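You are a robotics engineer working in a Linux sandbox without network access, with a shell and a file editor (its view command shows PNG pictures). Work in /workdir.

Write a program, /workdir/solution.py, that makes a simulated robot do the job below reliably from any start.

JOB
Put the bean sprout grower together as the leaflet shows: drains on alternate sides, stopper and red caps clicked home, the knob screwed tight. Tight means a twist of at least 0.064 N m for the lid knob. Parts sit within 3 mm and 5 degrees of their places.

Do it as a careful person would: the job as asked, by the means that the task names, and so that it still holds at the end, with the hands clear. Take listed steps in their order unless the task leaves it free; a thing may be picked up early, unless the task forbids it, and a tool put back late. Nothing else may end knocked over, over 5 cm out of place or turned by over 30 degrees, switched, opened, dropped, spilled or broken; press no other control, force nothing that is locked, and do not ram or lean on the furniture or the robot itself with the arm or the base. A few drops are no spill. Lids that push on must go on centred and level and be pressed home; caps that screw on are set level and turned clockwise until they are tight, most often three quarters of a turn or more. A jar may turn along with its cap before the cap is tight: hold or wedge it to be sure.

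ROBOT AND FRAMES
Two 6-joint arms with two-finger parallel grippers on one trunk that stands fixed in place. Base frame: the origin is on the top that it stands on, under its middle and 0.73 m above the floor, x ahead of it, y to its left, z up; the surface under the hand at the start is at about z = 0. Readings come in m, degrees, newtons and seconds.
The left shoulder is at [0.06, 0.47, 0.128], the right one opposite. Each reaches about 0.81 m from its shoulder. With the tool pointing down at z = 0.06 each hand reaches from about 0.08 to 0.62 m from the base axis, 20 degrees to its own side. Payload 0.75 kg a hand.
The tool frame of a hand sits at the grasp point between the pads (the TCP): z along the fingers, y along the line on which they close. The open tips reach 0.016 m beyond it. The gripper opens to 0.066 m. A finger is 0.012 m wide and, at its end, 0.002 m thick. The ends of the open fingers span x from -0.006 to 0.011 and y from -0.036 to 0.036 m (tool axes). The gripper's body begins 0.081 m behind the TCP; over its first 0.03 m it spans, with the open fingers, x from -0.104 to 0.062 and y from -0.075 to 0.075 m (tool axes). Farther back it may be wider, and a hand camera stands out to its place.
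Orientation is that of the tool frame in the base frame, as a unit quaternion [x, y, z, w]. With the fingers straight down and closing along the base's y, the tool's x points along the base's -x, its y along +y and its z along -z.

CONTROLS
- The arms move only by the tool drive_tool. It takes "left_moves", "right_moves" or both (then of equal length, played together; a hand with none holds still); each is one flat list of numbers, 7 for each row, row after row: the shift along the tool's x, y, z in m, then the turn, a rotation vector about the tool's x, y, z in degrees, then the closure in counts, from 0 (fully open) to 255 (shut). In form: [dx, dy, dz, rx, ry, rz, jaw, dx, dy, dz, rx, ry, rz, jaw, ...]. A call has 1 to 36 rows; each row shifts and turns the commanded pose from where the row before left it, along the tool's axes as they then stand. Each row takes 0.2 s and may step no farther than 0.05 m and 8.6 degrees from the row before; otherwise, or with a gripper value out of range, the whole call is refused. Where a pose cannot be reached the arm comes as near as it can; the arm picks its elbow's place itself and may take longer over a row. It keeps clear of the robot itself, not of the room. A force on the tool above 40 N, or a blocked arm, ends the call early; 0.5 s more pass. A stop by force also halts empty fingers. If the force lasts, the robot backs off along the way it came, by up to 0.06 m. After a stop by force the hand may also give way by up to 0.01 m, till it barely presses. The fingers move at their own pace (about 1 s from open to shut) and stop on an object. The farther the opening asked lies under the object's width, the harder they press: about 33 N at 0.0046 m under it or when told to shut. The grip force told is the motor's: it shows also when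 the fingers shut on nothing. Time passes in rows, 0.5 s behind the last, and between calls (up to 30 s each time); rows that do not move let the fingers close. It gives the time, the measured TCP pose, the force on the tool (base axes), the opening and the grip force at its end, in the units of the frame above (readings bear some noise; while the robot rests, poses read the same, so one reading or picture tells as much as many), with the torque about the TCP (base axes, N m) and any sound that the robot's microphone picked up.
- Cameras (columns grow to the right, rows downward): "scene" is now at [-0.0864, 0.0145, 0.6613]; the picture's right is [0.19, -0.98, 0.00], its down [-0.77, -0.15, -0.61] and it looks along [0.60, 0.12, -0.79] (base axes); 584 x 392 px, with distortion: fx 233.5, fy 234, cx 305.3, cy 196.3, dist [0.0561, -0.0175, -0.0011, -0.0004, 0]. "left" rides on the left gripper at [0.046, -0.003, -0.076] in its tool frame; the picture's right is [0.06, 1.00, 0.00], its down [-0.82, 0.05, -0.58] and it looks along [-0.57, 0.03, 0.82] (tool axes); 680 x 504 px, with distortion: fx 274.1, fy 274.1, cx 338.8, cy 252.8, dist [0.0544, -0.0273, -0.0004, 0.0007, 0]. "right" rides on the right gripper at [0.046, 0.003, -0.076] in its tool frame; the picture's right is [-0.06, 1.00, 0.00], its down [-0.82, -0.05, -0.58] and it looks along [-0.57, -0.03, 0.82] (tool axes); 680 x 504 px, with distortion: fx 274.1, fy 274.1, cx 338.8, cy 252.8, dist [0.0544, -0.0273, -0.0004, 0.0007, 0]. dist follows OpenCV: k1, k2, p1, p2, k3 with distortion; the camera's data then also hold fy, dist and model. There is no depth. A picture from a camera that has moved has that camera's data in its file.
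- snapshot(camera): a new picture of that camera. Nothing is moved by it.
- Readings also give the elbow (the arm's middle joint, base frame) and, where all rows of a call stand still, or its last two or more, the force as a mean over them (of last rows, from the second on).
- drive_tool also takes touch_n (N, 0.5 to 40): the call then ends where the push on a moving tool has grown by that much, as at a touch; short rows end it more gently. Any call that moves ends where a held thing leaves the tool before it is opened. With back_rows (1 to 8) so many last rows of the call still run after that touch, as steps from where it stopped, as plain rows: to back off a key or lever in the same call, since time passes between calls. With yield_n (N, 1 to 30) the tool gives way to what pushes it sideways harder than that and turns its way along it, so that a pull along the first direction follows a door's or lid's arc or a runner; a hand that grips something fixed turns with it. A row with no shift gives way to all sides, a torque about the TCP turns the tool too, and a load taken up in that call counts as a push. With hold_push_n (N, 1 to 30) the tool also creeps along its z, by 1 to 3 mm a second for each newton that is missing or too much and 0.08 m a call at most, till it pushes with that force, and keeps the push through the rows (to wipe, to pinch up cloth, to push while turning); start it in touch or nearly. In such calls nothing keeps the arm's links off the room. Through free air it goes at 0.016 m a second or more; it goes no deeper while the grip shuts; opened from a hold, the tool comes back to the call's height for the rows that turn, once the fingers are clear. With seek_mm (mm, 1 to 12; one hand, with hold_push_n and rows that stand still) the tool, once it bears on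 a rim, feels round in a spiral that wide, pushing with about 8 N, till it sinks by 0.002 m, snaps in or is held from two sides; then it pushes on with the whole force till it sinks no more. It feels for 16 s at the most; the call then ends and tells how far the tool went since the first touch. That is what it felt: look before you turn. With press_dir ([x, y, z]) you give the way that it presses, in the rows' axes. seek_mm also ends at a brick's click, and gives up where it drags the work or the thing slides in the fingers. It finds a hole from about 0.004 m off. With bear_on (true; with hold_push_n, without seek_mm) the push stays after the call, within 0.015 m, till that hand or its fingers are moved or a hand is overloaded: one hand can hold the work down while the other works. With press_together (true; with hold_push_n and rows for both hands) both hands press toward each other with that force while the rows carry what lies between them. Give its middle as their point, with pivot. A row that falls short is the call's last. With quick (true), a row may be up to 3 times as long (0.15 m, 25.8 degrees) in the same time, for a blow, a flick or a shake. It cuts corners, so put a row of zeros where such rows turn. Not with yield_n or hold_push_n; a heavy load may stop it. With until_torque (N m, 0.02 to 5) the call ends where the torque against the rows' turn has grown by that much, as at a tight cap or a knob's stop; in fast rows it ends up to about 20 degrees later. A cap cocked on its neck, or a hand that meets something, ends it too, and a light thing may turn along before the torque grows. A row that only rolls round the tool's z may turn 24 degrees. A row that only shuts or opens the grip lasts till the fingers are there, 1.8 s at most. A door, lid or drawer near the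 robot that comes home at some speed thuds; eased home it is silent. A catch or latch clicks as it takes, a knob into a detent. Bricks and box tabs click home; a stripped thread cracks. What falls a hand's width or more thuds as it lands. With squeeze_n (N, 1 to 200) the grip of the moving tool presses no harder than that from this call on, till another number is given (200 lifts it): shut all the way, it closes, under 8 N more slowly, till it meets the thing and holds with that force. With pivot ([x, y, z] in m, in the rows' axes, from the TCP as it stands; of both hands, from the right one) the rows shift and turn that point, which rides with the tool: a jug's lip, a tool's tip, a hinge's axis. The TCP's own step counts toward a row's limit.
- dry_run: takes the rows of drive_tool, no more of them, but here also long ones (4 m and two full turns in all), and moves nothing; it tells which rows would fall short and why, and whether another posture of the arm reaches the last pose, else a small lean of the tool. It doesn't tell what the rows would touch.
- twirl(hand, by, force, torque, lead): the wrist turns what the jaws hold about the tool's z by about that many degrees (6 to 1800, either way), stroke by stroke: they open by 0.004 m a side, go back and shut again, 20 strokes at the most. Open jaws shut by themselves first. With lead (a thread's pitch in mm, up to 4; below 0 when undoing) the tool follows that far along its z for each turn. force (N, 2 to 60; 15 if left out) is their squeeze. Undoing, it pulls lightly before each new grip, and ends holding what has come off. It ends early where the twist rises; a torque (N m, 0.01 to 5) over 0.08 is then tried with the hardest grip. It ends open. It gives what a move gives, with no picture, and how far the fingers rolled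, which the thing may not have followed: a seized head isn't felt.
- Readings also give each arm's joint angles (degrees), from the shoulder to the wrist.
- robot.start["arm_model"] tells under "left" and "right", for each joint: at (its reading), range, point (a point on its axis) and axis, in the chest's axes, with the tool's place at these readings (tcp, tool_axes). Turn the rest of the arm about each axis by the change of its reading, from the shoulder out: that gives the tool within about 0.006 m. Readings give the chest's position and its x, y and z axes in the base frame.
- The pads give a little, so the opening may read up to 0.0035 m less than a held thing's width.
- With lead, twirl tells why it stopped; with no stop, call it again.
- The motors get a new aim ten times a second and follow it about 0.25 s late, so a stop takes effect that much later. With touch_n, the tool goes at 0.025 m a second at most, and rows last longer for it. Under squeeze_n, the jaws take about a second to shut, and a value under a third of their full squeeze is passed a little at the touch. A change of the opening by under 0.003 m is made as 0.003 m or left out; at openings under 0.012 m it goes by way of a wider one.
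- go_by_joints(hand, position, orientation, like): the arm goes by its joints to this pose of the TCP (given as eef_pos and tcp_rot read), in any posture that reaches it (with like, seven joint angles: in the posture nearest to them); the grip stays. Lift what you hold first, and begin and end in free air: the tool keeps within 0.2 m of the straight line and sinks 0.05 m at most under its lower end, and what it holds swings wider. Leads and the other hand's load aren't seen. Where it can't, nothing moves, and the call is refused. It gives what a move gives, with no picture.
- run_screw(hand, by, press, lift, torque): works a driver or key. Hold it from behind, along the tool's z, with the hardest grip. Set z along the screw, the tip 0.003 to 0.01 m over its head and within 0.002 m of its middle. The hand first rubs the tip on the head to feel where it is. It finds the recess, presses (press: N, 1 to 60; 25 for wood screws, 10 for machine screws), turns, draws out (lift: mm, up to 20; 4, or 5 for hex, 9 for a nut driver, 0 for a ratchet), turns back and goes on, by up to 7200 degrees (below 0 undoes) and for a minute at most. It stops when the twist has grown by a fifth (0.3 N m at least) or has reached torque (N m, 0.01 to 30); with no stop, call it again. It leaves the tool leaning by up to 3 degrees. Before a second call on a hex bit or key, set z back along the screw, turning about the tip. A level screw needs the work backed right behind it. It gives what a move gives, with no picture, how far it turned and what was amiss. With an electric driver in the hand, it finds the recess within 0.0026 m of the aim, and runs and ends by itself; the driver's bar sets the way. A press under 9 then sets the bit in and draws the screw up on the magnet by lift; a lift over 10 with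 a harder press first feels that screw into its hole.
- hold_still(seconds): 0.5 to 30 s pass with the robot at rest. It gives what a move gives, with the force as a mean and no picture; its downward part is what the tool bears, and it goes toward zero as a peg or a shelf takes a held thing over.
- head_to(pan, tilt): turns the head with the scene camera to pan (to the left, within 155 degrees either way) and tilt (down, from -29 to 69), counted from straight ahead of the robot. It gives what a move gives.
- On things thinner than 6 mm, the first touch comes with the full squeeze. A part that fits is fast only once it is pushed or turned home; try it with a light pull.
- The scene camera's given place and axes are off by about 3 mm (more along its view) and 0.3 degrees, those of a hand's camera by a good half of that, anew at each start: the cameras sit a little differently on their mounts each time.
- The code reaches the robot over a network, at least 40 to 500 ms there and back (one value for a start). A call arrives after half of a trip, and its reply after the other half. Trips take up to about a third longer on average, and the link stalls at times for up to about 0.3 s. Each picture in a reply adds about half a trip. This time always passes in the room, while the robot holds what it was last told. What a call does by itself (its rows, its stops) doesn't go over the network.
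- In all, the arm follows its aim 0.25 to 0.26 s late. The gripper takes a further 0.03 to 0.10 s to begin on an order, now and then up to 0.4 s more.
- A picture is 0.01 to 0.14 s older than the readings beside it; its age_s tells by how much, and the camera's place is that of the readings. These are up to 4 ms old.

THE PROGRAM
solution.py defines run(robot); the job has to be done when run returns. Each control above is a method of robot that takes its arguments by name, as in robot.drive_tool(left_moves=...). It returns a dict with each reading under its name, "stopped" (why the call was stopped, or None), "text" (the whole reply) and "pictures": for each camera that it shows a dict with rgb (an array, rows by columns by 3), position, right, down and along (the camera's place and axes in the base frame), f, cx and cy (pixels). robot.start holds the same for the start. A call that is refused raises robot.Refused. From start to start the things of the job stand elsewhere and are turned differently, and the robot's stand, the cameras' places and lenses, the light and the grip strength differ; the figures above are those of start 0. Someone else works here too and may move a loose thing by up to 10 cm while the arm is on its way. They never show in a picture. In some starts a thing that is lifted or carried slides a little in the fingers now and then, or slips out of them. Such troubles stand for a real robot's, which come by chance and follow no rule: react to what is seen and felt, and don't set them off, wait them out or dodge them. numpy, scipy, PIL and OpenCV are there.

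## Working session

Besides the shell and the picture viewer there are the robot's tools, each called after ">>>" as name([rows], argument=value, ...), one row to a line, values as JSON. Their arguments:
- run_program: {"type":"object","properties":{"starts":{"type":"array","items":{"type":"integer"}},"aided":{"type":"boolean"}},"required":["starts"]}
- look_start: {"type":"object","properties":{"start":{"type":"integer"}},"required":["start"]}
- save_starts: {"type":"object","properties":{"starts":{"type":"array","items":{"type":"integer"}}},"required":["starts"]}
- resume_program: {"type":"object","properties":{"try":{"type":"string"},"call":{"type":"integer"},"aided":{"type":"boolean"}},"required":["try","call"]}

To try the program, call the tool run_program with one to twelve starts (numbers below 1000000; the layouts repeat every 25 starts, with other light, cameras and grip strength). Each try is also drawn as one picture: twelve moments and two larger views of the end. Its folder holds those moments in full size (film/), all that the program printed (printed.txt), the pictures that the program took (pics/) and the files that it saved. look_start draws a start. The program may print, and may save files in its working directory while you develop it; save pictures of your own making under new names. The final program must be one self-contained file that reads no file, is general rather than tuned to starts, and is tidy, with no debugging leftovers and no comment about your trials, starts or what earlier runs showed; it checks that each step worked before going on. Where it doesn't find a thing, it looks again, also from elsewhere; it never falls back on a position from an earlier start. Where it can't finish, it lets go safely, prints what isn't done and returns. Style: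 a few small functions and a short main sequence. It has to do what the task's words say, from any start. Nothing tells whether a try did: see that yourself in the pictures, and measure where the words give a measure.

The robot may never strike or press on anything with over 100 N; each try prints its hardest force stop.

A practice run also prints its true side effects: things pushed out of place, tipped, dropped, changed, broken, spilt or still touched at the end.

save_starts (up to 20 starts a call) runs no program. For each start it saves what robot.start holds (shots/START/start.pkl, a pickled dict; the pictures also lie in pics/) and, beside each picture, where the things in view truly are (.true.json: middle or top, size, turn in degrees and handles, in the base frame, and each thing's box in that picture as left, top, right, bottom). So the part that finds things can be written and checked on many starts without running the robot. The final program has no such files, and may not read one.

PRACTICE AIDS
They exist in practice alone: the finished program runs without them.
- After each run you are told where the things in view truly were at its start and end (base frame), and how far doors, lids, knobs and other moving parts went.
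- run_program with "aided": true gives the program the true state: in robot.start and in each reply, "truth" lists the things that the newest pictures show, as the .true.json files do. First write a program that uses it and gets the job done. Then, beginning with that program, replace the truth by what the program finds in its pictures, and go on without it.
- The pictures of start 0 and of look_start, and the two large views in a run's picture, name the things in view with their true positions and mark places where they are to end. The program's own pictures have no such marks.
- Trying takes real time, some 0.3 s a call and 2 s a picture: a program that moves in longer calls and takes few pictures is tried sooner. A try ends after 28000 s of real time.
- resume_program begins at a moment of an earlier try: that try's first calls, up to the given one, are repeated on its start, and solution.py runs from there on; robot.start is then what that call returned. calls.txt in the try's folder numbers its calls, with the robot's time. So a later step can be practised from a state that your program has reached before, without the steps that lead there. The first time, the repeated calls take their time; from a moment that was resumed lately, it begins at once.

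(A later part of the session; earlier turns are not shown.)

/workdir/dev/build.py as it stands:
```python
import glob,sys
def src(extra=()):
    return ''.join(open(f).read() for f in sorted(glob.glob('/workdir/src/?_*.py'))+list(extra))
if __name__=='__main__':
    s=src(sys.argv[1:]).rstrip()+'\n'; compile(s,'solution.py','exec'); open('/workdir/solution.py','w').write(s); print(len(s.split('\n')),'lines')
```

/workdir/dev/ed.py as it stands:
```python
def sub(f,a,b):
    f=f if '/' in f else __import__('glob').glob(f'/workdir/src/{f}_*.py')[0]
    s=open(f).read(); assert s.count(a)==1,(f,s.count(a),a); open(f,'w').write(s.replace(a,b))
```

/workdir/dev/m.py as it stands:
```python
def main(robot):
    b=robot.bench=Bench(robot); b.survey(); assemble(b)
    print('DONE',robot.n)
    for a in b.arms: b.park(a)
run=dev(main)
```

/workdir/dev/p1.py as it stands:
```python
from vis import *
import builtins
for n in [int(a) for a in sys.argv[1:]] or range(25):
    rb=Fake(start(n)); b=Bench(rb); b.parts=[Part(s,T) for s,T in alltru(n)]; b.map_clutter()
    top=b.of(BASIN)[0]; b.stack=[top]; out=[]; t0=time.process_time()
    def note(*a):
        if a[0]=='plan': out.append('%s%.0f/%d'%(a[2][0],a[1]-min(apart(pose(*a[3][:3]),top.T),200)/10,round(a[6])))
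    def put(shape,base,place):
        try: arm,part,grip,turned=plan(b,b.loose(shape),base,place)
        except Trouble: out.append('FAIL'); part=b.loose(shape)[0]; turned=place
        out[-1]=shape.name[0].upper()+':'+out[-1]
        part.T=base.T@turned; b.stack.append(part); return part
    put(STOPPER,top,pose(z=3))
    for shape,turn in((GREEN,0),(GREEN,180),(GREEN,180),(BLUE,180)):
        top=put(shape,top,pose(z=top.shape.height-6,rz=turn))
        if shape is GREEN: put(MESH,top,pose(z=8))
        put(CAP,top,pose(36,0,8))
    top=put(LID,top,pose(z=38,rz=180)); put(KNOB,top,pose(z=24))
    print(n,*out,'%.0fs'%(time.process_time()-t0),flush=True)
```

```bash
cd /workdir; cat src/c_*.py; cat dev/vis.py dev/lg.py dev/ed.py
```

```text
# ---------------------------------------------------------------- vision

TABLE_RGB = np.array([0.70, 0.55, 0.36], np.float32)
TINTS = {"white": lambda r, g, b: np.minimum(r, b),
         "cream": lambda r, g, b: np.minimum(r, b),
         "green": lambda r, g, b: 2.5 * np.maximum(g - np.maximum(0.9 * r, b), -0.03),
         "blue": lambda r, g, b: 2 * np.maximum(b - np.maximum(0.8 * r, 0.9 * g), -0.05),
         "red": lambda r, g, b: np.maximum(r - 1.3 * g, -0.03),
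         "wood": lambda r, g, b: np.maximum(6 * (r - 1.1 * g - 0.26 * b) / (r + g + b + 0.2), -0.1),
         "black": lambda r, g, b: 2 * np.maximum(b - 0.8 * r - 0.25 * g, -0.19)}
HUES = {"white": lambda r, g, b: (b > 0.62 * r) & (r > 0.95 * g) & (r > 0.33),
        "cream": lambda r, g, b: (b > 0.565 * r) & (b < 0.8 * r) & (r > g) & (r > 0.3),
        "green": lambda r, g, b: (g > 1.1 * r) & (g > 1.15 * b),
        "blue": lambda r, g, b: (b > 1.2 * r) & (b > 1.1 * g) & (b > 0.1),
        "red": lambda r, g, b: (r > 1.75 * g) & (r > 0.2),
        "wood": lambda r, g, b: (r > 1.36 * g) & (r < 1.7 * g) & (r > 0.25),
        "black": lambda r, g, b: (g < 0.27) & (b > (0.35 + 1.5 * g) * r) & (b < 1.35 * r) & (r > 0.9 * g)}


class Picture:
    """A picture whose colours are balanced on the table, and where it was taken from."""

    def __init__(self, shot, place, gains):
        self.shot, self.place = shot, place
        self.rgb = shot["rgb"].astype(np.float32) / 255 * gains
        self.smooth = cv2.GaussianBlur(self.rgb, (0, 0), 0.7)
        self.size = np.array(self.rgb.shape[1::-1])
        self.tints = {}

    def project(self, P):
        """The pixels of points given in the camera's frame."""
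        shot = self.shot
        z = np.maximum(P[..., 2], 1)
        x, y = P[..., 0] / z, P[..., 1] / z
        k1, k2, p1, p2 = shot["dist"][:4]
        r = np.minimum(x * x + y * y, 2.6)
        d = 1 + k1 * r + k2 * r * r
        return np.stack([shot["f"] * (x * d + 2 * p1 * x * y + p2 * (r + 2 * x * x)) + shot["cx"],
                         shot["fy"] * (y * d + p1 * (r + 2 * y * y) + 2 * p2 * x * y) + shot["cy"]], -1)

    def pixels(self, P):
        return self.project(carry(inv(self.place), P))

    def shows(self, uv, margin=4):
        return ((uv > margin) & (uv < self.size - 1 - margin)).all(-1)

    def tint(self, colour, closing=1):
        """An image that is high where a colour is well lit, with holes up to a size closed."""
        if (colour, closing) not in self.tints:
            image = TINTS[colour](*cv2.split(self.smooth))
            disc = cv2.getStructuringElement(cv2.MORPH_ELLIPSE, (closing, closing))
            self.tints[colour, closing] = cv2.morphologyEx(image, cv2.MORPH_CLOSE, disc)
        return self.tints[colour, closing]

    def has(self, colour, uv):
        """Whether the pixels are of a colour."""
        return HUES[colour](*np.moveaxis(sample(self.smooth, uv), -1, 0))


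def sample(image, uv):
    flat = uv.reshape(-1, uv.shape[-2], 2).astype(np.float32)
    values = cv2.remap(image, flat, None, cv2.INTER_LINEAR, borderMode=cv2.BORDER_REPLICATE)
    return values.reshape(uv.shape[:-1] + image.shape[2:])


def camera_place(shot):
    """Where the robot reckons that a picture was taken from."""
    T = pose(*np.multiply(shot["position"], 1000))
    T[:3, :3] = Rotation.from_matrix(np.c_[shot["right"], shot["down"], shot["along"]]).as_matrix()
    return T


def table_gains(shot):
    """The channel gains that give the table its usual colour."""
    picture = Picture(shot, camera_place(shot), 1)
    uv = picture.pixels(np.mgrid[80:500:6, -400:400:6, 0:1].reshape(3, -1).T)
    rgb = sample(picture.rgb, uv[picture.shows(uv)]) + 0.01
    wooden = (rgb[:, 0] > 1.25 * rgb[:, 2]) & (rgb[:, 0] > rgb[:, 1]) & (rgb[:, 0] < 1.7 * rgb[:, 1])
    return TABLE_RGB / np.median(rgb[wooden], axis=0)


def hidden(points, eye, solids):
    """Which points have one of the (shape, pose) solids between them and the eye."""
    length = norm(eye - points, axis=1)
    way = (eye - points) / length[:, None]
    hit = np.zeros(len(points), bool)
    for shape, T in solids:
        nearest, reach = ((T[:3, 3] - points) * way).sum(1), shape.reach
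        near = (norm(np.cross(T[:3, 3] - points, way), axis=1) < reach) & (nearest > -reach) & ~hit
        if near.any():
            steps = np.maximum(nearest[near] - reach, 1.5)[:, None] + np.arange(0, 2 * reach, 2.5)
            steps = np.minimum(steps, length[near, None] - 10)
            path = points[near, None] + way[near, None] * steps[..., None]
            hit[near] = shape.inside(carry(inv(T), path)).any(1)
    return hit


def seen_edges(picture, shape, T, solids):
    """A part's edge points in view, their pixels' normals toward its lit side and the outer ones."""
    eye, view = picture.place[:3, 3], inv(picture.place) @ T
    own_eye = carry(inv(T), eye)
    rows = shape.edges(own_eye)
    points, tangent, inward, outer = rows[:, :3], rows[:, 3:6], rows[:, 6:9], rows[:, 9] > 0
    uv = picture.project(carry(view, points))
    along = picture.project(carry(view, points + 0.1 * tangent)) - uv
    normal = np.c_[along[:, 1], -along[:, 0]] / (norm(along, axis=1)[:, None] + 1e-9)
    normal *= np.sign(((picture.project(carry(view, points + 0.1 * inward)) - uv) * normal).sum(1))[:, None]
    keep = picture.shows(uv) & (carry(view, points)[:, 2] > 30)
    keep &= outer | (shape.rim * scale_at(picture, T) > 3.5)
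    keep[keep] = ~hidden(carry(T, (points - 0.3 * inward)[keep]), eye, [(shape, T)] + solids)
    if shape is STOPPER:
        beside = points - inward
        beyond = beside + 50 * (beside - own_eye) / norm(beside - own_eye, axis=1)[:, None]
        keep &= ~hidden(beyond, own_eye, [(shape, np.eye(4))])
    return points[keep], normal[keep], outer[keep]


def scale_at(picture, T):
    """Pixels per mm at a pose."""
    return picture.shot["f"] / max((inv(picture.place) @ T)[2, 3], 40)


def tint_for(picture, shape, T):
    closing = 2 * int(4.5 * scale_at(picture, T) + 0.5) + 1 if shape is MESH else 1
    return picture.tint(shape.colour, closing)


def shifted(points, steps):
    """The points under each of many poses, given as vectors."""
    turns = Rotation.from_rotvec(steps[:, 3:], degrees=True).as_matrix()
    return points @ turns.transpose(0, 2, 1) + steps[:, None, :3]


def contrast(image, uv, normal, width):
    """How clearly the image steps up across each point, from -1 to 1."""
    if width > 1.5:
        image = cv2.blur(image, (2 * int(width * 0.7) + 1,) * 2)
    step = sample(image, uv + width * normal) - sample(image, uv - width * normal)
    return step / (abs(step) + 0.1)


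def anneal(score, spread, reach):
    """The best of random steps within a spread, drawn ever closer; reach is their size in pixels."""
    random = np.random.default_rng(0)
    best, size = np.zeros((1, 6)), 1.0
    while True:
        steps = best[random.integers(len(best), size=500)] + size * random.normal(size=(500, 6))
        steps = np.r_[best, steps]
        values = score(steps * spread, max(1.5, 0.6 * size * reach)) - 0.002 * (steps ** 2).sum(1)
        best = steps[np.argsort(-values)[:12]]
        size *= 0.6
        if size * reach < 0.6:
            return best[0] * spread


def align(picture, parts, frame, spread, solids):
    """The move, within a spread about a frame, that lays the parts' outlines on the picture's."""
    outlines, reach = [], 0
    for shape, T in parts:
        points, normal, outer = seen_edges(picture, shape, T, solids)
        if outer.sum() >= 10:
            points = carry(inv(frame) @ T, points[outer])
            outlines.append((tint_for(picture, shape, T), points, normal[outer]))
            lever = np.radians(max(spread[3:])) * norm(points, axis=1).mean()
            reach = max(reach, scale_at(picture, T) * max(*spread[:3], lever))
    if not outlines:
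        return np.eye(4)
    view = inv(picture.place) @ frame

    def score(steps, width):
        values = []
        for image, points, normal in outlines:
            use = slice(None, None, 1 + len(points) * len(outlines) // 150)
            uv = picture.project(carry(view, shifted(points[use], steps)))
            values.append(contrast(image, uv, normal[use], width))
        return np.hstack(values).mean(1)

    return frame @ pose(*anneal(score, spread, reach)) @ inv(frame)


def slopes_across(image, uv, normal, reach):
    """The image's slope along each normal, every half pixel within a reach."""
    line = uv[:, None] + np.arange(-reach - 1, reach + 1.01, 0.5)[:, None] * normal[:, None]
    along = np.c_[-normal[:, 1], normal[:, 0]][:, None]
    values = sum(sample(image, line + k * along) for k in (-1, 0, 1)) / 3
    return values[:, 2:] - values[:, :-2]


def find_steps(picture, shape, T, edges, reach, sharp=False):
    """How far along its normal each edge point finds its step in the picture, and how strong that is."""
    points, normal, outer = edges
    uv = picture.pixels(carry(T, points))
    if sharp and shape is not MESH:
        slope = norm(slopes_across(picture.smooth, uv, normal, reach), axis=2)
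    else:
        slope = slopes_across(tint_for(picture, shape, T), uv, normal, reach)
        slope[~outer] = slopes_across(picture.smooth, uv, normal, reach)[~outer].sum(2)
    d = np.arange(-reach, reach + 0.01, 0.5)
    a, b, c = slope[:, :-2], slope[:, 1:-1], slope[:, 2:]
    peaks = b * (b >= a) * (b > c) * np.exp(-0.5 * (d / reach) ** 2)
    i, k = np.arange(len(uv)), peaks.argmax(1)
    bend = np.minimum(a - 2 * b + c, -1e-6)
    return d[k] + 0.25 * np.clip((a - c) / bend, -2, 2)[i, k], peaks[i, k]


class Fit:
    """A part's pose as a picture shows it.

    share is the part of its edges in view that agree, count their number, and score how well
    edges and colour together bear it out."""

    def __init__(self, T, cov, share=0.0, count=0, score=0.0):
        self.T, self.cov, self.share, self.count, self.score = T, cov, share, count, score


def refine(picture, shape, T, prior, spread, solids):
    """Fits a part's edges to a fraction of a pixel, starting at T and keeping near the prior."""
    pull = np.diag(np.r_[spread, 0.2] ** -2.0)
    for k, reach in enumerate((3, 2, 2, 1.5, 1.5)):
        if k in (0, 2):
            edges = points, normal, outer = seen_edges(picture, shape, T, solids)
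        if outer.sum() < 10:
            return Fit(prior, np.diag(spread ** 2))
        offset, strength = find_steps(picture, shape, T, edges, reach, sharp=k > 1)
        uv = picture.project(carry(inv(picture.place) @ T, shifted(points, 0.01 * np.eye(7, 6, -1))))
        slopes = np.c_[((uv[1:] - uv[0]) * normal).sum(2).T * 100, np.ones(len(points))]
        trust = np.clip(strength / 0.04, 0, 1) ** 2 / 0.6 ** 2
        away, step = np.r_[vector(inv(prior) @ T), 0], np.zeros(7)
        for _ in range(5):
            weighted = slopes.T * trust / (1 + ((offset - slopes @ step) / (0.4 * reach)) ** 2) ** 2
            step = np.linalg.solve(weighted @ slopes + pull, weighted @ offset - pull @ away)
        T = T @ pose(*step[:6])
    offset, strength = find_steps(picture, shape, T, edges, 1.5)
    agree = (abs(offset) < 1.2) & (strength > 0.012)
    uv, normal = picture.pixels(carry(T, points[outer])), normal[outer]
    score = (agree.mean() * contrast(tint_for(picture, shape, T), uv, normal, 1.5).mean()
             * picture.has(shape.colour, uv + normal * max(2, 2 * scale_at(picture, T))).mean())
    return Fit(T, inv(weighted @ slopes + pull)[:6, :6], agree.mean(), agree.sum(), score)


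def locate(picture, shape, prior, spread, solids=()):
    """Finds a part near a prior pose; spread is the doubt about it along and about its axes."""
    spread, solids = np.array(spread, float), list(solids)
    T = align(picture, [(shape, prior)], prior, spread, solids) @ prior
    return refine(picture, shape, T, prior, spread, solids)


def blobs(picture, shape, z, count=6):
    """The likeliest places for a part of this size and colour that stands at a height."""
    step, half = (2 if shape.round else 4), shape.half
    grid = np.moveaxis(np.mgrid[-20:600:step, -600:600:step, 0:1][..., 0], 0, -1) + [0, 0, z + shape.waist]
    uv = picture.pixels(grid)
    top_view = (picture.has(shape.colour, uv) & picture.shows(uv)).astype(np.float32)
    x, y = np.mgrid[-28:29, -28:29] * step
    yaws, scores = np.radians(np.arange(0, 90, 90 if shape.round else 10)), []
    for c, s in zip(np.cos(yaws), np.sin(yaws)):
        out = (np.hypot(x, y) if shape.round else np.maximum(abs(c * x + s * y), abs(c * y - s * x))) - half
        inner, outer = (out > -25) & (out < 0), (out > 6) & (out < 18)
        scores.append(cv2.filter2D(top_view, -1, inner / inner.sum() - outer / outer.sum()))
    best = np.max(scores, axis=0)
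    for _ in range(count):
        i, j = np.unravel_index(best.argmax(), best.shape)
        if best[i, j] > 0.2:
            yield pose(*grid[i, j, :2], z, rz=np.degrees(yaws[np.argmax([score[i, j] for score in scores])]))
        best[norm(grid - grid[i, j], axis=2) < 1.3 * half + 4] = 0


def search(picture, shape, solids, z=0.0):
    """All parts of a kind that the picture shows standing at a height, the clearest first."""
    spread = (4, 4, 0.7, 0.3, 0.3, 0.1) if shape.round else (8, 8, 2, 0.3, 0.3, 6)
    turns = (0, 90, 180, 270) if shape is MESH else (0,)
    fits = [max((locate(picture, shape, T @ pose(rz=turn), spread, solids) for turn in turns),
                key=lambda fit: fit.score) for T in blobs(picture, shape, z)]
    clear = [fit for fit in fits if fit.score > 0.22 and fit.count > (30 if shape.round else 60)]
    return sorted(clear, key=lambda fit: -fit.score)




def pipe_turn(picture, shape, T, solids):
    """The quarter turn that brings a tray's x axis onto its drain pipe, if one spot stands out."""
    grey = np.log(picture.smooth.sum(2) + 0.15)
    detail = abs(grey - cv2.GaussianBlur(grey, (0, 0), max(1.5, 2 * scale_at(picture, T))))
    marks = {}
    for turn in (0, 90, 180, 270):
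        pipe = T @ pose(rz=turn) @ pose(PIPE_X)
        top = carry(pipe, np.mgrid[-4:5, -4:5, 21:25:3].reshape(3, -1).T)
        room = carry(pipe, np.mgrid[-7:8:7, -7:8:7, 21:22].reshape(3, -1).T)
        if not hidden(room, picture.place[:3, 3], [(shape, T)] + solids).any():
            marks[turn] = sample(detail, picture.pixels(top)).mean()
    note("  pipe marks", {k: int(v * 1000) for k, v in marks.items()})
    ranked = sorted(marks, key=marks.get, reverse=True)
    if len(ranked) > 2 and marks[ranked[0]] > max(0.035, 1.6 * marks[ranked[1]]):
        return ranked[0]
    return None
from lg import *
import build, time
exec(compile(build.src(),'sol','exec'))
np.set_printoptions(precision=2,suppress=True,linewidth=170)
NAMES={'drip basin':BASIN,'sprouting tray':GREEN,'watering tray':BLUE,'seed mesh':MESH,'grower lid':LID,'siphon cap':CAP,'lid knob':KNOB,'basin stopper':STOPPER}
def truth(things):
    return [(NAMES[t['name']],pose(t['centre'][0]*1e3,t['centre'][1]*1e3,t['foot_top_z'][0]*1e3,rz=t['yaw'])) for t in things if t['name'] in NAMES]
def start(n): return pickle.load(open(f'/workdir/shots/{n}/start.pkl','rb'))
def tru(n,c='scene'): return truth(json.load(open(f'/workdir/shots/{n}/pics/000_{c}.true.json'))['things'])
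def alltru(n):
    out=[]
    for c in('scene','left','right'):
        for s,T in tru(n,c):
            if not any(s is s2 and apart(T,T2)<3 for s2,T2 in out): out.append((s,T))
    return out
def show(pic,items,solids=(),scale=2,tint=None,box=None):
    base=np.clip(pic.rgb[:,:,::-1],0,1)**0.75 if tint is None else np.dstack([np.clip(pic.tint(*tint)*0.8+0.4,0,1)]*3)
    im=cv2.resize((base*255).astype(np.uint8),None,fx=scale,fy=scale,interpolation=cv2.INTER_CUBIC)
    for s,T in items:
        P,N,o=seen_edges(pic,s,T,[x for x in solids if not(x[0] is s and norm((x[1]-T)[:3,3])<25)])
        if len(P)==0: continue
        uv=pic.pixels(carry(T,P)); off,st=find_steps(pic,s,T,(P,N,o),1.5,True)
        for u,a,b in zip(uv,off,st):
            cv2.circle(im,tuple(np.round(((u+.5)*scale-.5)*8).astype(int).tolist()),9,(255,0,255) if abs(a)<.6 and b>.012 else (0,255,255),-1,cv2.LINE_AA,3)
    if box is not None: im=im[max(0,int(box[1]*scale)):int(box[3]*scale),max(0,int(box[0]*scale)):int(box[2]*scale)]
    return im
def crop(pic,s,T,items=None,solids=(),size=360,tint=None,rad=None):
    c=pic.pixels(carry(T,np.array([0,0,s.height/2]))); r=(rad or s.half*1.5+8)*scale_at(pic,T); k=size/(2*r)
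    big=show(pic,[(s,T)] if items is None else items,solids,scale=min(k,6),tint=tint); k0=min(k,6)
    M=np.array([[k/k0,0,size/2-(c[0]+.5)*k],[0,k/k0,size/2-(c[1]+.5)*k]])
    return cv2.warpAffine(big,M,(size,size))
def txt(im,t,y=16): cv2.putText(im,t,(3,y),0,0.5,(0,0,0),3); cv2.putText(im,t,(3,y),0,0.5,(255,255,255),1); return im
class Fake:
    def __init__(s,start): s.start=start
def own(cam,pic,w=66): return [(Fingers(w),pic.place@inv(cam.mount))]
def replay(run):
    L=load(run); out=[]; last={}
    for i,r in enumerate(L):
        for k in('left_grip_width','right_grip_width'):
            if k in r: last[k]=r[k]*1000
        for c,p in r['pictures'].items(): out.append((i,c,p,last.get(c+'_grip_width'),r['tag']))
    return L,out
def note(*a): pass
def rebuild(L,i):
    """Bench as it stood at call i of a log."""
    b=Bench(Fake(L[0])); st=L[i]['state']; by={s.name:s for s in KIT}
    b.parts=[Part(by[n],T) for n,T in st['parts']]
    for c in(b.head,b.left.camera,b.right.camera): c.errors=st['errors'][c.name]
    for a in b.arms: a.joints,a.command,a.band,a.width=st['arms'][a.side]
    for r in L[1:i]:
        if 'scene' in r['pictures'] and r['call']=='snapshot': b.overviews.append(b.head.picture(r['pictures']['scene'])); break
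    b.map_clutter(); return b
def true_near(*a): pass
import pickle,cv2,numpy as np,glob,json,sys
def load(run):
    run=glob.glob(f'/workdir/runs/{run}*')[0]
    L=pickle.load(open(run+'/log.pkl','rb'))
    for r in L:
        for p in r['pictures'].values():
            if 'png' in p: p['rgb']=cv2.imdecode(p['png'],1)[:,:,::-1].copy()
    return L
def montage(ims,cols,name='/workdir/pics/a.png',scale=1):
    h=max(i.shape[0] for i in ims); w=max(i.shape[1] for i in ims)
    ims=[cv2.copyMakeBorder(i,0,h-i.shape[0],0,w-i.shape[1],0) for i in ims]
    while len(ims)%cols: ims.append(np.zeros_like(ims[0]))
    m=np.vstack([np.hstack(ims[i:i+cols]) for i in range(0,len(ims),cols)])
    if scale!=1: m=cv2.resize(m,None,fx=scale,fy=scale,interpolation=cv2.INTER_CUBIC if scale>1 else cv2.INTER_AREA)
    cv2.imwrite(name,m)
def gam(im,g=0.6): return (255*(im/255.)**g).astype(np.uint8)
def sub(f,a,b):
    f=f if '/' in f else __import__('glob').glob(f'/workdir/src/{f}_*.py')[0]
    s=open(f).read(); assert s.count(a)==1,(f,s.count(a),a); open(f,'w').write(s.replace(a,b))
```

```bash
cd /workdir/dev; python3 - <<'E'
from ed import sub
sub('/workdir/dev/p1.py',"    def put(shape,base,place):","    vis.note=note\n    def put(shape,base,place):")
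sub('/workdir/dev/p1.py',"import builtins","import vis")
E
(timeout 900 python3 p1.py 0 1 2 3 4 5 6 7 8 9 10 11 12 > p1a.txt 2>&1 &) ; (timeout 900 python3 p1.py 13 14 15 16 17 18 19 20 21 22 23 24 > p1b.txt 2>&1 &) ; python3 build.py logger.py m.py
```

```text
1360 lines
```

>>> run_program(starts=[4], aided=true)

```text
start 4: the program ran to its end; ended at 336 s after 189 calls; force stops 0; side effects: gr tray is still touched; picture: runs/016_start4/film.png
truly, at the start (base frame, m): drip basin middle [0.257, 0.0, 0.028], turned -108.0 degrees; sprouting tray middle [0.187, 0.179, 0.022], turned -90.0 degrees; seed mesh middle [0.27, -0.165, 0.012], turned -94.0 degrees; sprouting tray middle [0.255, 0.33, 0.022], turned -85.0 degrees; seed mesh middle [0.312, -0.321, 0.012], turned -109.0 degrees; sprouting tray middle [0.428, 0.169, 0.022], turned -87.0 degrees; seed mesh middle [0.42, -0.16, 0.012], turned -84.0 degrees; watering tray middle [0.42, 0.341, 0.022], turned -88.0 degrees; grower lid middle [0.494, -0.341, 0.018], turned -59.0 degrees; basin stopper middle [0.461, 0.04, 0.017], turned -87.0 degrees; siphon cap middle [0.33, 0.142, 0.012], turned -114.0 degrees; siphon cap middle [0.376, 0.021, 0.012], turned -68.0 degrees; siphon cap middle [0.388, -0.041, 0.012], turned -85.0 degrees; siphon cap middle [0.464, -0.059, 0.012], turned -75.0 degrees; lid knob middle [0.465, -0.011, 0.013], turned -101.0 degrees; sprout grower leaflet middle [0.657, 0.026, 0.133], turned -88.0 degrees
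truly, at the end (base frame, m): drip basin middle [0.238, -0.077, 0.028], turned -109.0 degrees; sprouting tray middle [0.139, 0.045, 0.07], turned 42.0 degrees; seed mesh middle [0.253, -0.213, 0.012], turned -94.0 degrees; sprouting tray middle [0.255, 0.33, 0.022], turned -85.0 degrees; seed mesh middle [0.314, -0.335, 0.012], turned -100.0 degrees; sprouting tray middle [0.238, -0.078, 0.071], turned -109.0 degrees; seed mesh middle [0.238, -0.078, 0.069], turned -109.0 degrees; watering tray middle [0.42, 0.341, 0.022], turned -88.0 degrees; grower lid middle [0.494, -0.341, 0.018], turned -59.0 degrees; siphon cap middle [0.33, 0.142, 0.012], turned -114.0 degrees; siphon cap middle [0.388, -0.041, 0.012], turned -85.0 degrees; siphon cap middle [0.464, -0.059, 0.012], turned -75.0 degrees; lid knob middle [0.465, -0.011, 0.013], turned -101.0 degrees
 and 7.0 degrees)']
    aim [ -7.24 102.82   0.33 -53.    33.89 -18.08] gap -34.4
   # 185 drive_tool None ['left hand out of reach, approached as far as the arm can: row 1 (row 1: joint 6 at its end (1 is at the shoulder); short by 0.014 m and 7.0 degrees)']
    aim [ -9.93 104.23   0.35 -53.58  34.45 -17.01] gap -34.4
   # 186 drive_tool None ['left hand out of reach, approached as far as the arm can: row 1 (row 1: joint 6 at its end (1 is at the shoulder); short by 0.014 m and 7.0 degrees)']
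    aim [-11.62 105.16   0.36 -55.04  34.93 -17.16] gap -34.7
   # 187 drive_tool None ['left hand out of reach, approached as far as the arm can: row 1 (row 1: joint 6 at its end (1 is at the shoulder); short by 0.012 m and 6.0 degrees)']
  landing [-12.01 103.85   0.36 -55.99  35.37 -16.39] ([142.0, 43.0, 69.0], 41.0, 48, [-0.008, 0.146]) ([238.0, -78.0, 71.0], -109.0, 0, [0.049, 0.093])
   # 188 drive_tool stopped in row 2 (left hand): the arm was blocked; the commanded pose is now the measured one ['left hand out of reach, approached as far as the arm can: row 1 (row 1: joint 6 at its end (1 is at the shoulder); short by 0.04 m and 5.0 degrees)', 'stops so far: 1', 'stopped in row 2 (left hand): the arm was blocked; the commanded pose is now the measured one']
   # 189 go_by_joints None ['stops so far: 1']
Traceback (most recent call last):
  File "solution.py", line 1332, in run
    try: main(spy)
         ~~~~^^^^^
  File "solution.py", line 1356, in main
    b=robot.bench=Bench(robot); b.survey(); assemble(b)
                                            ~~~~~~~~^^^
  File "solution.py", line 1296, in assemble
    top = put(bench, shape, top, pose(z=top.shape.height - NESTING, rz=turn), nest)
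  File "solution.py", line 1280, in put
    fit(bench, arm, part, base, turned)
    ~~~^^^^^^^^^^^^^^^^^^^^^^^^^^^^^^^^
  File "solution.py", line 1220, in nest
    arm.sink(inside[2, 3] - 3)
    ~~~~~~~~^^^^^^^^^^^^^^^^^^
  File "solution.py", line 819, in sink
    return self.follow(list(np.linspace(self.joints, goal, count + 1)[1:]), learn=False)
           ~~~~~~~~~~~^^^^^^^^^^^^^^^^^^^^^^^^^^^^^^^^^^^^^^^^^^^^^^^^^^^^^^^^^^^^^^^^^^
  File "solution.py", line 754, in follow
    reply = self.send(commands, **options)
  File "solution.py", line 734, in send
    raise Trouble(f"the {self.side} arm was stopped ({reply['stopped']})")
<run_path>.Trouble: the left arm was stopped (stopped in row 2 (left hand): the arm was blocked; the commanded pose is now the measured one)
```

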